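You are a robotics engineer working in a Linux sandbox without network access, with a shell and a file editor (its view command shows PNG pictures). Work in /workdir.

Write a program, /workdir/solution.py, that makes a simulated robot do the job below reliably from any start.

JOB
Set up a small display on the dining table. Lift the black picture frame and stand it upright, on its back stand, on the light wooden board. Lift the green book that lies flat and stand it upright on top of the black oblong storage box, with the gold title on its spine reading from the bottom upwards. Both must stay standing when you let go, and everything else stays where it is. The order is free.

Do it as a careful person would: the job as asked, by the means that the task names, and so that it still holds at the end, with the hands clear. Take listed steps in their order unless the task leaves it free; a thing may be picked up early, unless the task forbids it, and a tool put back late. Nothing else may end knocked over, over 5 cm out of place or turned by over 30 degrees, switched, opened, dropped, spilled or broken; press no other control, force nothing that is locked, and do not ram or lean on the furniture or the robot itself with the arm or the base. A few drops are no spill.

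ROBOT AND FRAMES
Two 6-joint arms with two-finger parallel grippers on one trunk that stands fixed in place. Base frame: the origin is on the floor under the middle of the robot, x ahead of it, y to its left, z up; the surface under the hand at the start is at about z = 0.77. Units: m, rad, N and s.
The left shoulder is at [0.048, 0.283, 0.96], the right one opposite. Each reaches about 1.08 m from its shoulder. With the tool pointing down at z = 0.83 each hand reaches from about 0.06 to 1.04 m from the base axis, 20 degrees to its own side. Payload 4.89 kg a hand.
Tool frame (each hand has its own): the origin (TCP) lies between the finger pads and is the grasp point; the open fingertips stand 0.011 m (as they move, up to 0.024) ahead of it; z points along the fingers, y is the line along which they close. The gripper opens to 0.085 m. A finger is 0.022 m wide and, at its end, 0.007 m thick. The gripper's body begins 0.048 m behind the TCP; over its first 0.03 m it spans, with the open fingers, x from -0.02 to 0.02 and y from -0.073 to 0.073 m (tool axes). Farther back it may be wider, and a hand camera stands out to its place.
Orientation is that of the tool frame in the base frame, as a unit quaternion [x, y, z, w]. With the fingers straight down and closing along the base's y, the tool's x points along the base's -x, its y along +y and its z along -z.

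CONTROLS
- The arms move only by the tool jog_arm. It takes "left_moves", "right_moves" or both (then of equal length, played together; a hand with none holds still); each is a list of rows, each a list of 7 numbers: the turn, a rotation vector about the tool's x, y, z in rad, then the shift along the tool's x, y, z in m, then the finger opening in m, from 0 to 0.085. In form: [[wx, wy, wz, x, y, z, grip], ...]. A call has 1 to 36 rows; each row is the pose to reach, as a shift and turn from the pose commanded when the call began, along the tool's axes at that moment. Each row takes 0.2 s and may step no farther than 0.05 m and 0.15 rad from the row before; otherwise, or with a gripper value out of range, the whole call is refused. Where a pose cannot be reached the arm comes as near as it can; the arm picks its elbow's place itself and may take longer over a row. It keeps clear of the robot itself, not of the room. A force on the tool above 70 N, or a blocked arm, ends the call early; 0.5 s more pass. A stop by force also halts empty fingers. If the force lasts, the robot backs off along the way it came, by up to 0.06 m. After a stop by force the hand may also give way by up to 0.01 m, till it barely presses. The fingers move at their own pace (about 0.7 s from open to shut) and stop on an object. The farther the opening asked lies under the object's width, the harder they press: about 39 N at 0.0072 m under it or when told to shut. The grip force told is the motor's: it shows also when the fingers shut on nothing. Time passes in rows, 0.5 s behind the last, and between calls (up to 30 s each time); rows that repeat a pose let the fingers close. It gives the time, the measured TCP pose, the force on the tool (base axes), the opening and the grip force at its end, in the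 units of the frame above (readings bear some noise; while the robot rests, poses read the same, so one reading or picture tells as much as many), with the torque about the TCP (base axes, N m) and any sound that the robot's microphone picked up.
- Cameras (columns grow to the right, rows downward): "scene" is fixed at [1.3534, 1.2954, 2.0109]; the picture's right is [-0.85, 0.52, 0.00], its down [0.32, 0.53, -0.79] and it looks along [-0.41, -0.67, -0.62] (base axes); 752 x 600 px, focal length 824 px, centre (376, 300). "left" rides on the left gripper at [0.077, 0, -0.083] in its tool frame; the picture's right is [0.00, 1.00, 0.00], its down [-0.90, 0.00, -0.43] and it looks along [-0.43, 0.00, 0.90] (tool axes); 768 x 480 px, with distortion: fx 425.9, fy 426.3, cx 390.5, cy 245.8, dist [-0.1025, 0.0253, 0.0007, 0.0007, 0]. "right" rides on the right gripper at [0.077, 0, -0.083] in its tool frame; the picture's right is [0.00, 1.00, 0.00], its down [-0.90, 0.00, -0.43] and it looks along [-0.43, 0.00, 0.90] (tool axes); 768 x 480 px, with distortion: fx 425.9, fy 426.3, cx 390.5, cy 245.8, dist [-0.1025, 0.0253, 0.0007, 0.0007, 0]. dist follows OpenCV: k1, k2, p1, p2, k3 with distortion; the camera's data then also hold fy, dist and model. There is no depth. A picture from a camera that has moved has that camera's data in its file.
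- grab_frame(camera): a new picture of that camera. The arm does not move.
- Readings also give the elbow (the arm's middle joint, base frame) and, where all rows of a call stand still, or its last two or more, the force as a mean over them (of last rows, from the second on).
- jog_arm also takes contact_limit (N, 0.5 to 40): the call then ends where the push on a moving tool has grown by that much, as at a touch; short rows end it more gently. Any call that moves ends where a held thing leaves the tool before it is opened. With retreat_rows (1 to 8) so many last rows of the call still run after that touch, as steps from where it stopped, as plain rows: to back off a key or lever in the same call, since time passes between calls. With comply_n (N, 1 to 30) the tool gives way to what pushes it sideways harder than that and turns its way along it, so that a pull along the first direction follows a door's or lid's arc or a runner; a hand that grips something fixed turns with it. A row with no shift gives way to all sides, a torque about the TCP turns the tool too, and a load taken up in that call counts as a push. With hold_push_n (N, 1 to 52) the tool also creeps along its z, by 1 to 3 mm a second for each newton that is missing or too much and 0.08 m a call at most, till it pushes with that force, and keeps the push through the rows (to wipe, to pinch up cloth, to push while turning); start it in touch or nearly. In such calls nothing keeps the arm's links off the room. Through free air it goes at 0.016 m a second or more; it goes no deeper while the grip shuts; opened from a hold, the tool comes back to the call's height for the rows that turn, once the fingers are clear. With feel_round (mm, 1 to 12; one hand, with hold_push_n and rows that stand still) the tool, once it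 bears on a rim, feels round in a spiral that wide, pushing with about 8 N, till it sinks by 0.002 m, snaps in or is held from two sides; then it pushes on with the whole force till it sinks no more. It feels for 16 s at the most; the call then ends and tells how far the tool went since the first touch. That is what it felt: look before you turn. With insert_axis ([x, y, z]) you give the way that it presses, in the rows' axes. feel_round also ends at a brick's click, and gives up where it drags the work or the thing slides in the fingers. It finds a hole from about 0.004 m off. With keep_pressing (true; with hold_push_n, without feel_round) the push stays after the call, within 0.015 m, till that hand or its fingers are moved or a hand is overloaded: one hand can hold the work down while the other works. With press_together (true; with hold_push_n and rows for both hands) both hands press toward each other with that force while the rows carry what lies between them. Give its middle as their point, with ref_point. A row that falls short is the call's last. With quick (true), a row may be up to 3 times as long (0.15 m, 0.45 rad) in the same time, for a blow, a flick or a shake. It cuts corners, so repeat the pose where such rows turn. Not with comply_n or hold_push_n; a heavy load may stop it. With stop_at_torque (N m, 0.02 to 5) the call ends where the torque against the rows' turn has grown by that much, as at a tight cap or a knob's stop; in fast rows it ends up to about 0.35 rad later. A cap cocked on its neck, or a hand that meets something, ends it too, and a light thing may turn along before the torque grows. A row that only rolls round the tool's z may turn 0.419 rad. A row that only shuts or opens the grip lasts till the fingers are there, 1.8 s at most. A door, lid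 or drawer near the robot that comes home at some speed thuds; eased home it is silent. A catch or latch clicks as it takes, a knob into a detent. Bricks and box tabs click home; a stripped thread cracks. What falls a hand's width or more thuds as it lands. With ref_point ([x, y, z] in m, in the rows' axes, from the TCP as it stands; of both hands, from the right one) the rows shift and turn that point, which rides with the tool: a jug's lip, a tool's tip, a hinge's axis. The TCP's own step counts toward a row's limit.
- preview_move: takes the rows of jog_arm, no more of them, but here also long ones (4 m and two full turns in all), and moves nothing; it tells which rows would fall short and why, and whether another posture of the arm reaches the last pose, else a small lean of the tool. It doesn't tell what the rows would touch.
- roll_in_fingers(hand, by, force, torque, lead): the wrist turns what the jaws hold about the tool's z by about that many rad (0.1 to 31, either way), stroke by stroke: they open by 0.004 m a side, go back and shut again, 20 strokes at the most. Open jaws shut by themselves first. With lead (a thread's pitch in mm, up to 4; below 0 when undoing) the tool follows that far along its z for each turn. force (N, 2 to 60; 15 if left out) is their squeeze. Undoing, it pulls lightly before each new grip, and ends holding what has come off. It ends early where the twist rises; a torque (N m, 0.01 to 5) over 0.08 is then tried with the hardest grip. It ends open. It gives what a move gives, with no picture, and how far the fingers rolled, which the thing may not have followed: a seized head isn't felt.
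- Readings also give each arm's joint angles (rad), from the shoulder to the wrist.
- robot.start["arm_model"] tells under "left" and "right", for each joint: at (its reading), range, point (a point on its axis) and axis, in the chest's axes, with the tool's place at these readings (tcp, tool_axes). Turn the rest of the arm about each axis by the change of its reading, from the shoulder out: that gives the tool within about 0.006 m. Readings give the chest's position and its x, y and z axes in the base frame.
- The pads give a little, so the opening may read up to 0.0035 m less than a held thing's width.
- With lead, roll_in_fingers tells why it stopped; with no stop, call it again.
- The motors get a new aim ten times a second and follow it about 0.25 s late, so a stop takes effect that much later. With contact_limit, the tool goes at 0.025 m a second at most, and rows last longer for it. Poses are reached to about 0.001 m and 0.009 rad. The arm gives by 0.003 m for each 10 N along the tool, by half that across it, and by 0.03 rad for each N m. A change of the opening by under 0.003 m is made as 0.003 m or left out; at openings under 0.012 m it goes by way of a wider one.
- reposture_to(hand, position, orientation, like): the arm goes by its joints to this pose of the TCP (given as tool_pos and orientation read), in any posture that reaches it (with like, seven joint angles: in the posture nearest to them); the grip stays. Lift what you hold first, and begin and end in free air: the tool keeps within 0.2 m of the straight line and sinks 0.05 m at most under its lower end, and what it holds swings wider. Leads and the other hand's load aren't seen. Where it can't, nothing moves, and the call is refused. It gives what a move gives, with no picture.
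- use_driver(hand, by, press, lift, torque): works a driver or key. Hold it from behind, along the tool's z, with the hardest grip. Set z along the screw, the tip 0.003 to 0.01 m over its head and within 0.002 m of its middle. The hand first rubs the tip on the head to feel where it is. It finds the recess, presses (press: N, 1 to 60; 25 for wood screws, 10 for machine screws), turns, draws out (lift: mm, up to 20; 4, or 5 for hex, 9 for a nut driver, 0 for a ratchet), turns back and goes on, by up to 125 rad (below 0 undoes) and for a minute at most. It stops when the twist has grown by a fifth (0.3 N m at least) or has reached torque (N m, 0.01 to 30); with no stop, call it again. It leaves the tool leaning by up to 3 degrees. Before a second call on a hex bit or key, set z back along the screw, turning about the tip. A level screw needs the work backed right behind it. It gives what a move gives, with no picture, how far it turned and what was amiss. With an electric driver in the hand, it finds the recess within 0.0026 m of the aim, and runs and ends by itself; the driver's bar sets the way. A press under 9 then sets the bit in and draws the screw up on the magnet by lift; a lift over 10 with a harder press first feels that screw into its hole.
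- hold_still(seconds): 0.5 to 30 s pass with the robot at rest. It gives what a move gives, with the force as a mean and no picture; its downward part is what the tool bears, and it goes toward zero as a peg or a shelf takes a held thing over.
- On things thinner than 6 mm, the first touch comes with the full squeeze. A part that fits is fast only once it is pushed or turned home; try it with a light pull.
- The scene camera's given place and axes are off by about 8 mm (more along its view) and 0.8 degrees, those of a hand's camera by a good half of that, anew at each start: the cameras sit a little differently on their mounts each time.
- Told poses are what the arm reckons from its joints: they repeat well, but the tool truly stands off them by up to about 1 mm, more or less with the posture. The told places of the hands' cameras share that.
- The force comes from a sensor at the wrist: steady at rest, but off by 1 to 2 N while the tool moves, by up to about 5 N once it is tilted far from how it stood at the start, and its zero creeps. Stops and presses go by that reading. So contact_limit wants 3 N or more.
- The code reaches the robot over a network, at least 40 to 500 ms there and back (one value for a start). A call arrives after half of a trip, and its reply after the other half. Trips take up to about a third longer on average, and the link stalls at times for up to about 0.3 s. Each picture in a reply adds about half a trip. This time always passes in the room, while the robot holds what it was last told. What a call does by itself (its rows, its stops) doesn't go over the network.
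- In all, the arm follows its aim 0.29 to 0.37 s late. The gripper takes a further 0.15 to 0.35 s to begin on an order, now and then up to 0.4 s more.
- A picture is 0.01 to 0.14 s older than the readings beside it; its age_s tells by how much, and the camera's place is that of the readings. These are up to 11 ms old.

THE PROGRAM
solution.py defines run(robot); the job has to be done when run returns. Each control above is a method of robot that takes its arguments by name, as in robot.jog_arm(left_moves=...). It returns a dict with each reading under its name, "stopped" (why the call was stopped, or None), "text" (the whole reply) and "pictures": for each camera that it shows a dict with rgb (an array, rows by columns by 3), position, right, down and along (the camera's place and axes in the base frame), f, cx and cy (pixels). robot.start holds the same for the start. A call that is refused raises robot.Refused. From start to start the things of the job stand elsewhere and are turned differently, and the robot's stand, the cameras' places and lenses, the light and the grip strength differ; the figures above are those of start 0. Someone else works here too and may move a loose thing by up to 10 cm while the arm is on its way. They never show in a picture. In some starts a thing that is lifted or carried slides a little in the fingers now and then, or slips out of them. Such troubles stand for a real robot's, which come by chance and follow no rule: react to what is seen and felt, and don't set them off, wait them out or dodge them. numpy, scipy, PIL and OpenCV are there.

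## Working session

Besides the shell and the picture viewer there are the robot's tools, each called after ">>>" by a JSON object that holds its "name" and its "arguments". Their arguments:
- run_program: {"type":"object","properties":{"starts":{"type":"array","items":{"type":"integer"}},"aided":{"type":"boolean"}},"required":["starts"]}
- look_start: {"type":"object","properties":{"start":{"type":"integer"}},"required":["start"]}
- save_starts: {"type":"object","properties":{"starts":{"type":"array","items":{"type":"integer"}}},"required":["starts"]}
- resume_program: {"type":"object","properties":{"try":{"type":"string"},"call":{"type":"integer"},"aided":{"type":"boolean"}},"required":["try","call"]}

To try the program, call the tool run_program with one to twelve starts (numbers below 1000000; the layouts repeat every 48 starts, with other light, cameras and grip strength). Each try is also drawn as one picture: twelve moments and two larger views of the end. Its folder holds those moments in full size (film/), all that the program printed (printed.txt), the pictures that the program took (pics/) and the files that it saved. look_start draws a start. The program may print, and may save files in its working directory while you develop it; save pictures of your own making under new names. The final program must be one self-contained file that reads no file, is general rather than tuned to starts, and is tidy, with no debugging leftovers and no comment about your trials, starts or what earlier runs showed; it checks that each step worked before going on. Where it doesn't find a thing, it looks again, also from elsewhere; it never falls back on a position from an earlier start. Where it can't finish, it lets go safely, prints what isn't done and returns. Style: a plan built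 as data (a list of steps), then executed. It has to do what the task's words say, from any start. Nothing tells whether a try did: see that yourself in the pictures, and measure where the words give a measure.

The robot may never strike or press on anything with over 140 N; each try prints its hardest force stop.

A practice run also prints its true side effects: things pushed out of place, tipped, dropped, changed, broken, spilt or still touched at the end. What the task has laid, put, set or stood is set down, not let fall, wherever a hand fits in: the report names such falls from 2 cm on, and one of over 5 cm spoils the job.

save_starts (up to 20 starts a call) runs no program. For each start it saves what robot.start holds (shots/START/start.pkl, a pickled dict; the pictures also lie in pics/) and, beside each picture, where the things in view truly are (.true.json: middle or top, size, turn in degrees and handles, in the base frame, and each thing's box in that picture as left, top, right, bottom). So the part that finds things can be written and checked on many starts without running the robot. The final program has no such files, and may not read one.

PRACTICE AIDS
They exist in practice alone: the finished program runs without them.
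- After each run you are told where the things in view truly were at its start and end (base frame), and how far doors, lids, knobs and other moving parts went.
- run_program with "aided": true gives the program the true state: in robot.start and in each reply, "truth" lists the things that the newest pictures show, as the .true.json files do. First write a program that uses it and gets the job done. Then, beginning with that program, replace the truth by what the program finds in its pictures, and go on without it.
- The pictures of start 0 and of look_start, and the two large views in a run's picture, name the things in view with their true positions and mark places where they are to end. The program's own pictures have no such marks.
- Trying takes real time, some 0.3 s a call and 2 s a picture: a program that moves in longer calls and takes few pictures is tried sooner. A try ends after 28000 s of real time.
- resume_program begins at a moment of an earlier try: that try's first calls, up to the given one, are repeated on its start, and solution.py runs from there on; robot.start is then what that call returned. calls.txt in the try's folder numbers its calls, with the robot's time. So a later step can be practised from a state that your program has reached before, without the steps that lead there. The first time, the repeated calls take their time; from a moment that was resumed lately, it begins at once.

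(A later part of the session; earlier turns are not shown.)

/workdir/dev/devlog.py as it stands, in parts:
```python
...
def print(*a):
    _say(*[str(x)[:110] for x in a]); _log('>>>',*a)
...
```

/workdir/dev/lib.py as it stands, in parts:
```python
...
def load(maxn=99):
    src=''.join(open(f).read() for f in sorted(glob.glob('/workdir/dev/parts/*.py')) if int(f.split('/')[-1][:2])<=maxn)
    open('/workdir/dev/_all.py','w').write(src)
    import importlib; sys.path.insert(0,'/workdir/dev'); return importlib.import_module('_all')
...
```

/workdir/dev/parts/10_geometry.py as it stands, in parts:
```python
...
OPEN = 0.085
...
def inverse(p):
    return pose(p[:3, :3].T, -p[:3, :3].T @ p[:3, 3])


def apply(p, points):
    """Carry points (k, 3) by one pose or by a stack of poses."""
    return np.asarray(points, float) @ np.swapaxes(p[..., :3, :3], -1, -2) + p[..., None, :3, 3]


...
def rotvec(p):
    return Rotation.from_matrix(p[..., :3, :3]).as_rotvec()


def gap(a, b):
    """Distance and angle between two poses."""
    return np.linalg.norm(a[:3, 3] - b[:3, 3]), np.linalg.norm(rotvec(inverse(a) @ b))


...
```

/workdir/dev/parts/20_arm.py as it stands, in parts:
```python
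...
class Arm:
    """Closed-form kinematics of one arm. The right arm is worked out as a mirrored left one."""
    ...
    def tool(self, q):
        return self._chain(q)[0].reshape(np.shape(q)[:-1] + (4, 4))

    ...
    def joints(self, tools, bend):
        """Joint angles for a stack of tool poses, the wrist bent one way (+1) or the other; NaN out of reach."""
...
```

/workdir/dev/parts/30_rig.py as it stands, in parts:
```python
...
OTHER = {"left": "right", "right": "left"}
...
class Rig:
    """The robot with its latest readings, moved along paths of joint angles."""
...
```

View /workdir/runs/011_start22/film.png

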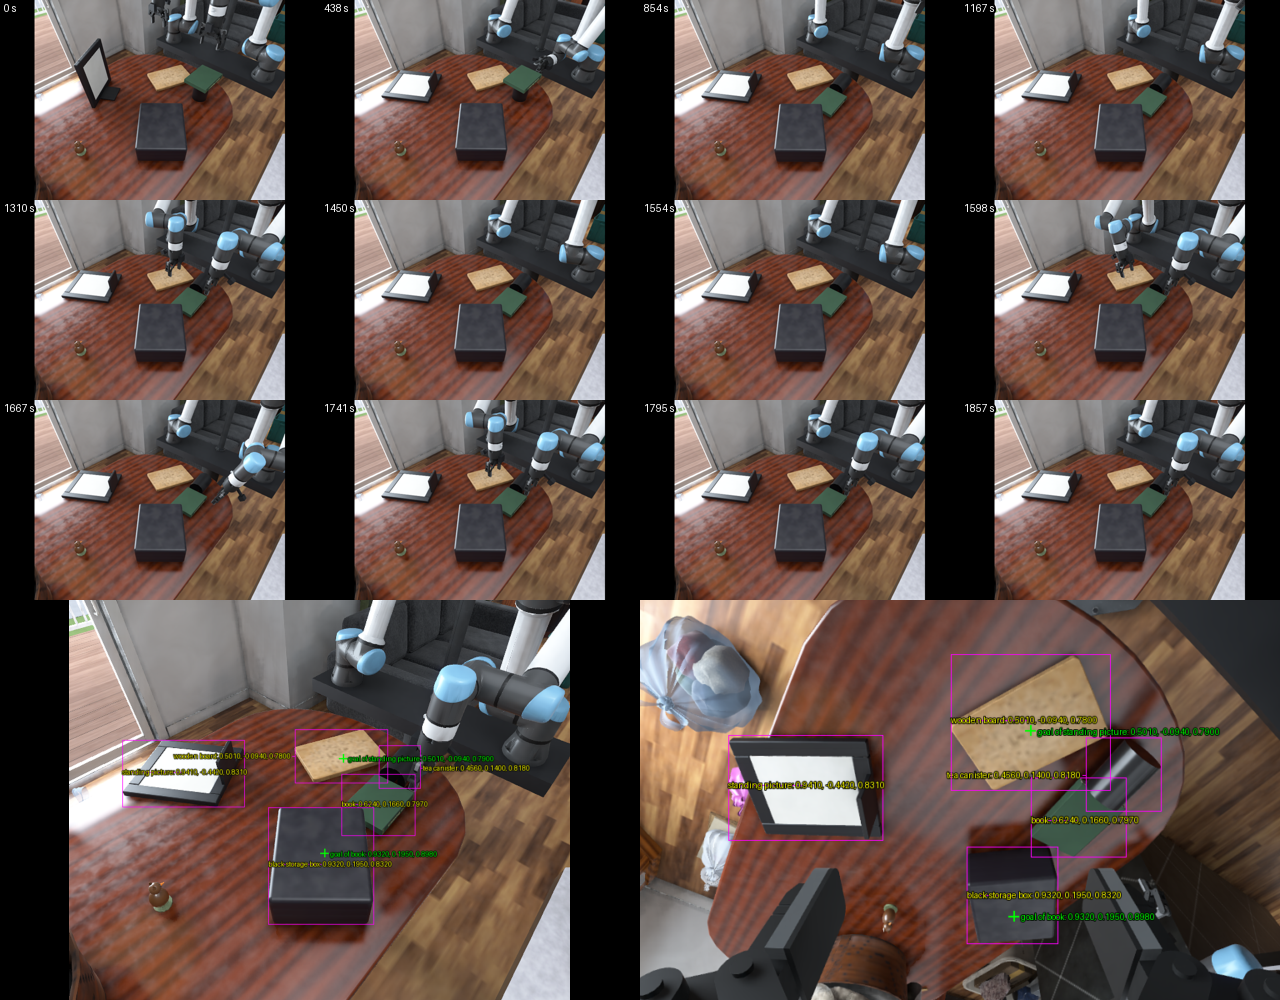

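```bash
cd /workdir; awk '/^book watch/{f=1} f' runs/011_start22/log.txt | cut -c1-260 | sed 's/frame(UNSEEN).*box/ box/' | sed -n '58,125p' | cut -c1-190; grep -h -A3 "frame slipped" runs/0{09,10,11}_*/log.txt | grep look | cut -c1-250; grep -B1 "frame slipped" runs/0{09,10,11}_*/log.txt | grep jog | cut -c1-200
```

```text
book set_down
    jog left 3 {'contact_limit': 9} 527.3 p [0.873 0.223 1.124] q [ 0.12  0.92  0.3   1.32  1.71 -2.3 ] F [0.5, 0.3, -5.8] w 0.0258  
  look 527.3 cpu 7.6  book[ 5  2 -2]  box[ 2 -2  0] board[ 2 -1  0] grip [-0.002 -0.001  0.193]
    jog left 5 {'contact_limit': 9} 537.3 p [0.874 0.224 1.124] q [ 0.11  0.97  0.18  1.24  1.68 -2.31] F [0.1, -0.2, -5.8] w 0.0258  
  look 537.3 cpu 9.0  book[ 4  1 -1]  box[ 2 -2  0] board[ 2 -1  0] grip [-0.002 -0.001  0.192]
    jog left 3 {'contact_limit': 9} 548.3 p [0.874 0.224 1.124] q [ 0.11  0.97  0.18  1.24  1.68 -2.31] F [0.3, 0.0, -6.3] w 0.0258  
  look 548.3 cpu 10.8  book[ 4  1 -1]  box[ 2 -3  0] board[ 2 -1  0] grip [-0.002 -0.001  0.192]
>>> book: the book doesn't come to bear on the box
    jog left 3 {'contact_limit': 12} 560.9 p [0.873 0.225 1.124] q [ 0.11  0.96  0.21  1.25  1.68 -2.31] F [0.5, 0.5, -6.0] w 0.0258  
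    jog left 4 {'contact_limit': 12} 562.5 p [0.873 0.223 1.125] q [ 0.12  0.92  0.3   1.33  1.71 -2.3 ] F [0.6, -0.1, -5.5] w 0.0258  
    jog left 3 {'contact_limit': 12} 563.9 p [0.873 0.224 1.125] q [ 0.12  0.91  0.32  1.33  1.71 -2.3 ] F [0.9, 0.3, -5.7] w 0.0258  
    jog left 27 {'contact_limit': 12} 571.2 p [0.734 0.168 1.122] q [ 0.12  0.76  0.52  1.01  1.43 -0.55] F [1.1, 0.0, -5.0] w 0.0258  
    jog left 22 {'contact_limit': 12} 578.5 p [0.598 0.122 1.075] q [-0.04  0.29  1.56  1.43  0.7  -0.4 ] F [1.4, 0.8, -0.9] w 0.0258  
    jog left 34 {'contact_limit': 12} 599.9 p [0.685 0.151 1.121] q [-0.02  0.16  1.83  0.42 -0.93 -1.57] F [0.6, 4.5, 3.0] w 0.0258  
    jog left 18 {'contact_limit': 12} 611.8 p [0.448 0.176 0.98 ] q [ 0.37 -0.08  2.54  0.9  -1.77 -1.57] F [0.9, 5.4, 1.8] w 0.0265  
    jog left 34 {'contact_limit': 9} 615.4 p [0.448 0.175 0.936] q [ 0.38  0.1   2.6   1.15 -1.78 -1.58] F [0.0, 4.9, 5.5] w 0.0265 stopped in row 15 (left hand): the force on the tool chang
    jog left 10  618.9 p [0.448 0.176 0.937] q [ 0.38  0.08  2.59  1.1  -1.78 -1.57] F [1.0, 5.5, 7.6] w 0.0853  
    jog left 9  621.5 p [0.392 0.185 0.986] q [ 0.45 -0.23  2.63  0.84 -1.84 -1.57] F [0.3, 5.7, 6.1] w 0.0853  
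  look 621.5 cpu 9.3  book[ 1 -1  1]MOVED[-310.  -45. -101.]  box[ 2 -2  1] board[ 2 -2  0]
book watch
    jog left 33  638.8 p [0.379 0.379 1.432] q [-0.42 -0.28  1.02  0.85  1.43 -0.9 ] F [0.3, -0.3, 0.1] w 0.0853  
  look 638.8 cpu 10.4  book[1 0 1]  box[ 2 -2  0] board[ 2 -2  0]
book read_title
    jog left 12  652.8 p [0.566 0.348 1.099] q [-0.28  0.01  1.68  1.58  1.25 -1.89] F [0.5, 0.5, 1.9] w 0.0853  
  look 652.8 cpu 15.4  book[ 1 -1  1]  box[ 3 -3  1] board[ 1 -2  0]
book reach_for
    jog left 30  681.6 p [0.377 0.061 0.949] q [ 0.01  0.06  2.58  1.16 -0.43 -1.5 ] F [0.7, 4.5, 9.7] w 0.0853  
  look 681.6 cpu 7.0  book[2 0 1]  box[ 2 -2  1] board[ 2 -1  0]
    jog left 7  693.5 p [0.445 0.208 0.934] q [-0.41 -0.05  2.72  1.1  -0.49 -1.58] F [0.4, 4.7, 8.7] w 0.0853  
  look 693.5 cpu 7.2  book[1 0 1]  box[ 2 -3  1] board[ 2 -2  0]
  pick (-37, 1) None
book grasp
    jog left 8 {'contact_limit': 6} 706.0 p [0.483 0.179 0.933] q [-0.19  0.09  2.6   1.12 -0.7  -1.57] F [-0.1, 5.3, 8.7] w 0.0853  
  look 706.0 cpu 8.8  book(UNSEEN)[-63  11 135]WRONG(array([0.624, 0.166, 0.798]), 81.0, 90)MOVED[  64.  -11. -134.]  box[ 3 -2  1] board[ 2 -2  0]
    jog left 8  719.1 p [0.483 0.179 0.933] q [-0.19  0.09  2.6   1.12 -0.7  -1.57] F [-0.1, 5.1, 8.6] w 0.0  
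>>> book: the fingers didn't shut on the book
    jog left 8  722.9 p [0.483 0.179 0.933] q [-0.19  0.09  2.6   1.12 -0.7  -1.57] F [-0.6, 5.4, 8.9] w 0.0853  
    jog left 5 {'contact_limit': 12} 725.7 p [0.445 0.209 0.933] q [-0.41 -0.05  2.72  1.09 -0.49 -1.58] F [1.2, 4.7, 8.4] w 0.0853  
book watch
    jog left 31  734.1 p [0.378 0.379 1.432] q [-0.42 -0.28  1.01  0.85  1.43 -0.89] F [0.1, 1.0, 0.2] w 0.0853  
  look 734.1 cpu 9.9  book(UNSEEN)[-63  11 136]WRONG(array([0.624, 0.166, 0.797]), 117.0, 90)  box[ 3 -2  0] board[ 2 -2  0]
    jog left 7  746.7 p [0.553 0.435 1.375] q [-0.35  0.1   0.84  0.98  1.47 -1.25] F [0.0, -0.3, 0.4] w 0.0853  
    jog right 8  749.1 p [ 0.534 -0.45   1.379] q [-0.58  0.04  0.91  0.84  1.14 -1.85] F [-1.4, -0.5, 0.5] w 0.0853  
  look 749.1 cpu 11.6  book(UNSEEN)[-63  11 136]WRONG(array([0.624, 0.166, 0.797]), 117.0, 90)  box[ 2 -2  1] board[ 1 -1  0]
    jog left 11  764.1 p [0.532 0.197 1.365] q [0.18 0.23 0.7  0.9  1.57 0.13] F [0.6, 0.4, -0.1] w 0.0853  
    jog right 10  766.9 p [ 0.531 -0.162  1.386] q [ 0.18  0.13  0.83  1.1   1.41 -0.83] F [-1.2, -0.3, 0.5] w 0.0853  
  look 766.9 cpu 13.7  book(UNSEEN)[-63  11 136]WRONG(array([0.624, 0.166, 0.797]), 117.0, 90)  box[ 2 -2  0] board[ 1 -3  0]
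>>> book: the book isn't to be seen
book watch
    jog left 9  783.7 p [0.378 0.379 1.433] q [-0.42 -0.27  1.    0.84  1.43 -0.89] F [0.3, 0.7, 0.5] w 0.0853  
    jog right 9  786.3 p [ 0.363 -0.319  1.451] q [-0.43 -0.31  1.    0.77  1.22 -1.33] F [-0.9, -0.3, 0.2] w 0.0853  
  look 786.3 cpu 19.0  book(UNSEEN)[-63  11 136]WRONG(array([0.624, 0.166, 0.797]), 117.0, 90)  box[ 2 -3  0] board[ 2 -2  0]
    jog left 7  808.0 p [0.553 0.435 1.376] q [-0.36  0.1   0.84  0.97  1.48 -1.26] F [0.1, -0.3, 0.4] w 0.0853  
    jog right 8  810.4 p [ 0.534 -0.45   1.378] q [-0.59  0.04  0.92  0.84  1.13 -1.86] F [-1.4, -0.3, 0.6] w 0.0853  
  look 810.4 cpu 9.3  book(UNSEEN)[-63  11 136]WRONG(array([0.624, 0.166, 0.797]), 117.0, 90)  box[ 3 -3  1] board[ 1 -1  0]
    jog left 11  823.1 p [0.533 0.197 1.365] q [0.18 0.23 0.69 0.9  1.57 0.13] F [1.4, 0.0, -0.4] w 0.0853  
    jog right 10  825.9 p [ 0.53  -0.162  1.385] q [ 0.18  0.13  0.82  1.09  1.42 -0.82] F [-1.1, -0.1, 0.2] w 0.0853  
  look 825.9 cpu 8.7  book(UNSEEN)[-63  11 136]WRONG(array([0.624, 0.166, 0.797]), 117.0, 90)  box[ 2 -2  0] board[ 1 -2  0]
>>> book: the book isn't to be seen
book watch
    jog left 9  837.7 p [0.379 0.38  1.433] q [-0.42 -0.27  1.01  0.85  1.43 -0.89] F [0.7, 0.5, 1.1] w 0.0853  
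    jog right 9  840.3 p [ 0.363 -0.32   1.449] q [-0.44 -0.32  1.    0.77  1.21 -1.35] F [-1.6, -0.4, 0.3] w 0.0853  
  look 840.3 cpu 8.9  book(UNSEEN)[-63  11 136]WRONG(array([0.624, 0.166, 0.797]), 117.0, 90)  box[ 2 -2  0] board[ 2 -2  0]
    jog left 7  851.8 p [0.553 0.435 1.374] q [-0.36  0.1   0.84  0.97  1.47 -1.26] F [0.5, 0.4, 0.4] w 0.0847  
    jog right 8  854.2 p [ 0.534 -0.451  1.378] q [-0.58  0.04  0.92  0.84  1.14 -1.85] F [-1.4, -0.6, 0.7] w 0.0853  
  look 854.2 cpu 10.3  book(UNSEEN)[-63  11 136]WRONG(array([0.624, 0.166, 0.797]), 117.0, 90)  box[ 2 -3  1] board[ 1 -1  0]
    jog left 11  868.1 p [0.532 0.197 1.364] q [0.18 0.23 0.69 0.89 1.57 0.13] F [0.8, -0.2, -0.1] w 0.0853  
    jog right 10  870.9 p [ 0.53  -0.162  1.386] q [ 0.18  0.13  0.82  1.09  1.41 -0.82] F [-1.1, -0.5, 0.3] w 0.0853  
  look 89.9 cpu 8.6  book[ 1 -1  0] frame[ 2 -1  0]MOVED[-26. -38. -49.] box[3 0 0] board[ 1 -2  0]
  look 85.6 cpu 6.6  book[ 1 -1  0] frame[3 0 0]MOVED[-21.  -4. -50.] box[2 1 0] board[ 3 -1  0]
  look 44.9 cpu 7.0  book[2 2 0] frame[1 0 0]MOVED[-37. -10.   0.] box[3 1 0] board[-1  3  0]
  look 59.9 cpu 5.5  book[-3  0  0] frame(UNSEEN)[  95 -177  156]WRONG(array([ 0.88 , -0.19 ,  0.831]), -141.0, 90)MOVED[-155.  202. -153.] box[-3 -4  0] board[-1 -3  0]
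  look 44.6 cpu 5.2  book[ 0 -1  0] frame(UNSEEN)[-169  198  154]WRONG(array([ 0.941, -0.442,  0.831]), 33.0, 90)MOVED[  40. -143. -145.] box[ 2 -4  0] board[ 1 -3  0]
runs/009_start4/log.txt-    jog right 13  81.8 p [ 0.772 -0.066  1.128] q [ 0.42  0.59  1.    1.91  1.99 -2.25] F [-1.1, 1.9, -0.2] w 0.0 stopped in row 10 (right hand): the held thing left the tool; 
runs/010_start14/log.txt-    jog right 12  78.2 p [ 0.845 -0.147  1.129] q [0.09 0.65 0.84 1.75 1.28 2.33] F [0.0, -0.3, -0.7] w 0.0 stopped in row 7 (right hand): the held thing left the tool; the co
runs/010_start2/log.txt-    jog right 10  37.5 p [ 0.819 -0.191  1.129] q [0.12 0.8  0.47 1.28 1.57 1.37] F [0.6, 0.6, -0.2] w 0.0 stopped in row 10 (right hand): the held thing left the tool; the com
runs/011_start17/log.txt-    jog right 12  52.2 p [ 0.937 -0.333  1.131] q [-0.2   0.72  0.84  1.96  1.04  2.26] F [1.9, -0.4, -1.6] w 0.0 stopped in row 7 (right hand): the held thing left the tool; 
runs/011_start22/log.txt-    jog right 12  38.7 p [ 0.79  -0.29   1.135] q [-0.06  0.44  1.13  1.78  1.42 -0.59] F [-0.3, -0.1, 0.1] w 0.0068 stopped in row 12 (right hand): the held thing left the to
```

```bash
cd /workdir; ls runs/011_start22 | head; grep -n "34[0-3]\.[0-9]" runs/011_start22/calls.txt | cut -c1-600; head -c 1500 runs/011_start22/calls.txt; cat > /tmp/x.py <<'EOF'
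import re,glob
for f in sorted(glob.glob('/workdir/runs/01[01]_*/log.txt')):
    L=[l for l in open(f) if 'jog left' in l]; prev=None; out=[]
    for l in L:
        q=[float(x) for x in re.search(r'q \[(.*?)\]',l).group(1).split()]
        if prev and prev[4]<0 and q[4]>-0.1 and 'w 0.02' in l: out.append((prev[4],q[4],l.split()[2]))
        prev=q
    print(f[14:26],out)
EOF
python /tmp/x.py
```

```text
calls.txt
film
film.png
log.txt
looks.pkl
pics
printed.txt
solution.py
129:129 340.8 s jog_arm
130:130 343.3 s jog_arm
1 7.8 s jog_arm
2 11.4 s jog_arm
3 11.5 s grab_frame
4 11.7 s grab_frame
5 11.9 s grab_frame
6 16.6 s jog_arm
7 16.7 s grab_frame
8 16.9 s grab_frame
9 17.1 s grab_frame
10 20.5 s jog_arm
11 20.6 s grab_frame
12 20.8 s grab_frame
13 21.0 s grab_frame
14 25.9 s jog_arm
15 26.0 s grab_frame
16 26.2 s grab_frame
17 26.5 s grab_frame
18 31.1 s jog_arm
19 34.1 s jog_arm
20 34.2 s grab_frame
21 34.4 s grab_frame
22 34.6 s grab_frame
23 38.7 s jog_arm
24 42.0 s jog_arm
25 44.6 s jog_arm
26 44.8 s grab_frame
27 45.0 s grab_frame
28 45.2 s grab_frame
29 53.8 s jog_arm
30 53.9 s grab_frame
31 54.0 s grab_frame
32 54.2 s grab_frame
33 63.5 s jog_arm
34 65.6 s jog_arm
35 65.8 s grab_frame
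36 65.9 s grab_frame
37 66.1 s grab_frame
38 75.7 s jog_arm
39 78.7 s jog_arm
40 78.8 s grab_frame
41 79.0 s grab_frame
42 79.2 s grab_frame
43 87.7 s jog_arm
44 90.5 s jog_arm
45 90.6 s grab_frame
46 90.8 s grab_frame
47 90.9 s grab_frame
48 101.9 s jog_arm
49 104.0 s jog_arm
50 104.2 s grab_frame
51 104.3 s grab_frame
52 104.5 s grab_frame
53 117.6 s jog_arm
54 120.4 s jog_arm
55 120.5 s grab_frame
56 120.8 s grab_frame
57 121.0 s grab_frame
58 133.3 s jog_arm
59 136.1 s jog_arm
60 136.2 s grab_frame
61 136.4 s grab_frame
62 136.6 s grab_frame
63 147.6 s jog_arm
64 149.8 s jog_arm
65 150.0 s grab_frame
66 150.1 s grab_frame
67 150.3 s grab_frame
68 160.9 s jog_arm
69 163.7 s jog_arm
70 163.8 s grab_frame
71 164.0 s grab_frame
72 164.2 s grab_frame
73 172.6 s jog_arm
74 175.4 s jog_arm
75 175.5 s grab_010_start1/l [(-0.36, 0.67, '18')]
010_start10/ [(-0.36, 0.68, '17')]
010_start11/ [(-0.36, 0.67, '17')]
010_start12/ [(-0.36, 0.67, '17')]
010_start13/ [(-0.36, 0.67, '17')]
010_start14/ [(-0.36, 0.67, '17')]
010_start2/l [(-0.36, 0.67, '17')]
010_start3/l [(-0.36, -0.01, '17'), (-0.37, 0.67, '17')]
010_start5/l [(-0.36, 0.67, '17')]
010_start6/l [(-0.36, 0.67, '17')]
010_start7/l [(-0.36, 0.66, '17')]
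010_start8/l [(-0.37, 0.68, '17')]
011_start15/ [(-1.8, 0.49, '34')]
011_start16/ [(-0.36, 0.7, '24')]
011_start17/ [(-0.36, -0.01, '24'), (-0.36, 0.7, '24')]
011_start18/ [(-0.37, 0.71, '25')]
011_start19/ [(-0.36, 0.75, '22')]
011_start20/ [(-0.36, 0.74, '23')]
011_start22/ [(-0.36, -0.01, '25'), (-0.36, 0.71, '25')]
011_start23/ [(-0.46, 0.68, '20')]
011_start24/ [(-0.36, 0.7, '24')]
011_start25/ [(-0.42, 0.71, '26')]
011_start26/ [(-0.36, 0.71, '27')]
011_start27/ [(-0.36, 0.69, '18')]
```

```bash
cd /workdir/dev; cat > exp4.py <<'EOF'

def run(robot):
    np.set_printoptions(precision=3,suppress=True,linewidth=200)
    rig=Rig.__new__(Rig); rig.robot=robot; rig.reading=robot.start
    import pickle
    s0=pickle.loads(bytes.fromhex(MODEL))
    rig.arms={h:Arm(h,s0) for h in OTHER}; rig.opening={'left':0.0,'right':OPEN}
    arm=rig.arms['left']; q0=rig.joints('left'); print(q0, gap(arm.tool(q0),rig.tool('left')))
    for step in (0.075,0.14):
      for off in (0,0.005,0.01,0.02,0.03,0.05,-0.01,-0.02):
        q5=np.arange(-10,11)*step+off; q5=q5[(q5>q0[4])&(q5<0.5)]
        Q=np.tile(q0,(len(q5),1)); Q[:,4]=q5
        rel=inverse(rig.tool('left'))@arm.tool(Q)
        rows=np.column_stack([rotvec(rel),rel[:,:3,3],np.zeros(len(Q))])
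        try: r=robot.preview_move(left_moves=rows.tolist()); print(step,off,len(Q),r['text'][:150].replace('\n',' '))
        except robot.Refused as e: print(step,off,'refused',str(e)[:100])
EOF
python - <<'EOF'
import pickle
s=pickle.load(open('/workdir/shots/22/start.pkl','rb'))
d={'arm_model':s['arm_model'],'chest position':s['chest position']}
src=''.join(open(f'/workdir/dev/parts/{n}').read() for n in ('10_geometry.py','15_things.py','20_arm.py','30_rig.py'))
open('/workdir/solution.py','w').write(src+'\nMODEL=%r\n'%pickle.dumps(d).hex()+open('/workdir/dev/exp4.py').read())
EOF
```

```text
(no output)
```

>>> {"name": "resume_program", "arguments": {"try": "011_start22", "call": 129, "aided": true}}

```text
start 22: the program ran to its end; ended at 343 s after 16 calls; force stops 0; side effects: standing frame tipped; book h15 is still touched; standing frame was dropped, not set down; picture: runs/012_start22/film.png
truly, at the start (base frame, m): standing picture middle [0.913, -0.298, 0.935], turned 32.0 degrees; board top [0.501, -0.094, 0.79], turned -24.0 degrees; book middle [0.52, 0.18, 0.933], turned -179.0 degrees; black storage box middle [0.926, 0.195, 0.832], turned 42.0 degrees; tea canister middle [0.52, 0.18, 0.837], turned 180.0 degrees; wooden board middle [0.501, -0.094, 0.78], turned -24.0 degrees
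truly, at the end (base frame, m): standing picture middle [0.941, -0.442, 0.831], turned 33.0 degrees; board top [0.501, -0.094, 0.79], turned -24.0 degrees; book middle [0.706, 0.021, 1.171], turned -57.0 degrees; black storage box middle [0.926, 0.195, 0.832], turned 42.0 degrees; tea canister lid middle [0.52, 0.18, 0.913], turned 180.0 degrees; tea canister middle [0.52, 0.18, 0.837], turned 180.0 degrees
[-0.038  0.295  1.555  0.387 -0.361 -1.484] (np.float64(0.00110397647355111), np.float64(0.002768037886999132))
0.075 0 11 left hand would fall short: row 5 (row 5: the arm can't take that pose from this posture; short by 0.004 m and 0.017 rad; another posture of the arm r
0.075 0.005 11 every row is in reach
0.075 0.01 11 left hand would fall short: row 5 (row 5: the arm can't take that pose from this posture; short by 0.006 m and 0.017 rad; another posture of the arm r
0.075 0.02 12 left hand would fall short: row 6, 7, 8, 9, 10, 11 (row 6: the arm can't take that pose from this posture; short by 0.008 m and 0.035 rad; another pos
0.075 0.03 12 left hand would fall short: row 6, 7, 8, 9, 10 (row 6: the arm can't take that pose from this posture; short by 0.009 m and 0.035 rad; another posture
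0.075 0.05 12 left hand would fall short: row 6 (row 6: the arm can't take that pose from this posture; short by 0.015 m and 0.07 rad; another posture of the arm re
0.075 -0.01 11 left hand would fall short: row 6 (row 6: the arm can't take that pose from this posture; short by 0.014 m and 0.07 rad; another posture of the arm re
0.075 -0.02 11 left hand would fall short: row 6, 7, 8, 9, 10 (row 6: the arm can't take that pose from this posture; short by 0.016 m and 0.07 rad; another posture 
0.14 0 6 left hand would fall short: row 3 (row 3: the arm can't take that pose from this posture; short by 0.004 m and 0.017 rad; another posture of the arm r
0.14 0.005 6 every row is in reach
0.14 0.01 6 left hand would fall short: row 3 (row 3: the arm can't take that pose from this posture; short by 0.006 m and 0.017 rad; another posture of the arm r
0.14 0.02 6 left hand would fall short: row 3, 4, 5, 6 (row 3: the arm can't take that pose from this posture; short by 0.008 m and 0.035 rad; another posture of 
0.14 0.03 6 left hand would fall short: row 3, 4, 5 (row 3: the arm can't take that pose from this posture; short by 0.01 m and 0.035 rad; another posture of the 
0.14 0.05 6 left hand would fall short: row 3 (row 3: the arm can't take that pose from this posture; short by 0.011 m and 0.052 rad; another posture of the arm r
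0.14 -0.01 6 left hand would fall short: row 4, 5, 6 (row 4: the arm can't take that pose from this posture; short by 0.034 m and 0.14 rad; another posture of the 
0.14 -0.02 6 left hand would fall short: row 4, 5, 6 (row 4: the arm can't take that pose from this posture; short by 0.032 m and 0.14 rad; another posture of the
```

```bash
cd /workdir/dev; cat > exp4.py <<'EOF'

def run(robot):
    np.set_printoptions(precision=3,suppress=True,linewidth=200)
    rig=Rig.__new__(Rig); rig.robot=robot; rig.reading=robot.start
    import pickle
    s0=pickle.loads(bytes.fromhex(MODEL))
    rig.arms={h:Arm(h,s0) for h in OTHER}; rig.opening={'left':0.0,'right':OPEN}
    arm=rig.arms['left']; q0=rig.joints('left'); print(q0, rig.reading['clock'])
    def book():
        for t in robot.grab_frame(camera='scene')['truth']:
            if t['name']=='book': return apply(inverse(rig.tool('left')),t['centre'])[0]
    print(book())
    for k,q5 in enumerate((0.4,-0.4,0.2,-0.2,0.46,-0.46)):
        q=rig.joints('left').copy(); q[4]=q5; T=arm.tool(q); t0=rig.reading['clock']
        try:
            rig.reading=robot.reposture_to(hand='left',position=T[:3,3].tolist(),orientation=Rotation.from_matrix(T[:3,:3]).as_quat().tolist(),like=np.insert(q,2,0).tolist())
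            print(q5,rig.joints('left'),'%.1f'%(rig.reading['clock']-t0),rig.reading['stopped'],book())
            if k==0: print(rig.reading['text'][:300])
        except robot.Refused as e: print(q5,'refused',str(e)[:250])
EOF
cat > mkexp.py <<'EOF'
import pickle,sys
s=pickle.load(open('/workdir/shots/22/start.pkl','rb'))
d={'arm_model':s['arm_model'],'chest position':s['chest position']}
src=''.join(open(f'/workdir/dev/parts/{n}').read() for n in ('10_geometry.py','15_things.py','20_arm.py','30_rig.py'))
open('/workdir/solution.py','w').write(src+'\nMODEL=%r\n'%pickle.dumps(d).hex()+open(sys.argv[1]).read())
EOF
python mkexp.py exp4.py
```

```text
(no output)
```

>>> {"name": "resume_program", "arguments": {"try": "011_start22", "call": 129, "aided": true}}

```text
start 22: the program ran to its end; ended at 353 s after 13 calls; force stops 0; side effects: standing frame tipped; book h15 is still touched; standing frame was dropped, not set down; picture: runs/013_start22/film.png
truly, at the start (base frame, m): standing picture middle [0.913, -0.298, 0.935], turned 32.0 degrees; board top [0.501, -0.094, 0.79], turned -24.0 degrees; book middle [0.52, 0.18, 0.933], turned -179.0 degrees; black storage box middle [0.926, 0.195, 0.832], turned 42.0 degrees; tea canister middle [0.52, 0.18, 0.837], turned 180.0 degrees; wooden board middle [0.501, -0.094, 0.78], turned -24.0 degrees
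truly, at the end (base frame, m): standing picture middle [0.941, -0.442, 0.831], turned 33.0 degrees; board top [0.501, -0.094, 0.79], turned -24.0 degrees; book middle [0.741, 0.026, 1.188], turned -51.0 degrees; black storage box middle [0.926, 0.195, 0.832], turned 42.0 degrees; tea canister lid middle [0.52, 0.18, 0.913], turned 180.0 degrees; tea canister middle [0.52, 0.18, 0.837], turned 180.0 degrees
[-0.04   0.293  1.557  0.387 -0.363 -1.482] 340.8
[-0.014 -0.     0.076]
0.4 [-0.04   0.288  1.557  0.4    0.401 -1.475] 2.0 None [-0.01   0.     0.083]
clock: 342.8
left_tool_pos: [0.4912, 0.0804, 1.1498]
left_orientation: [0.135, 0.711, -0.68, -0.116]
left_force: [1.7, 2.6, 2.3]
left_wrist_torque: [1.39, -0.36, -0.15]
left_gripper_width: 0.0258
left_grasp_force: 43.2
left_joint angles: [-0.04, 0.288, 0.0, 1.557, 0.4, 0.401, -1.475]
left_elbow: [0.
-0.4 [-0.042  0.29   1.552  0.38  -0.398 -1.48 ] 2.1 None [-0.009 -0.     0.084]
0.2 [-0.044  0.281  1.559  0.407  0.199 -1.461] 1.8 None [-0.01   0.001  0.083]
-0.2 [-0.045  0.281  1.56   0.419 -0.194 -1.447] 1.6 None [-0.009 -0.     0.084]
0.46 [-0.047  0.278  1.562  0.428  0.461 -1.449] 1.9 None [-0.007  0.     0.087]
-0.46 [-0.047  0.281  1.553  0.408 -0.459 -1.45 ] 2.2 None [-0.007 -0.     0.087]
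```

```bash
cd /workdir; ls; ls dev dev/parts; wc -l dev/parts/*; cat dev/build.sh
```

```text
dev
pics
runs
shots
solution.py
start0
dev:
_all.py
aided1.py
build.sh
col.py
data.py
devlog.py
exp1.py
exp2.py
exp3.py
exp4.py
kin0.py
lib.py
mkexp.py
mont.py
p1.py
p2.py
p3.py
p4.py
p5.py
p6.py
parts
reach.py
sheet0.png
sheet1.png
sheet2.png
sheet3.png
sheet4.png
sheet5.png
summ.py
t1.py
t2.py
t3.py
t4.py
t5.py
t6.py
t7.py
t8.py
v.png
v1.png
z.py
z2.py

dev/parts:
10_geometry.py
15_things.py
20_arm.py
30_rig.py
40_plans.py
50_view.py
60_sight.py
70_work.py
  120 dev/parts/10_geometry.py
   62 dev/parts/15_things.py
  208 dev/parts/20_arm.py
  102 dev/parts/30_rig.py
  282 dev/parts/40_plans.py
  161 dev/parts/50_view.py
  225 dev/parts/60_sight.py
  286 dev/parts/70_work.py
 1446 total
#!/bin/sh
cd /workdir/dev
if [ "$1" = dev ]; then cat parts/*.py devlog.py > ../solution.py; else cat parts/*.py > ../solution.py; fi
python -m pyflakes ../solution.py 2>/dev/null; python -c "import ast;ast.parse(open('/workdir/solution.py').read())"; wc -l ../solution.py
```

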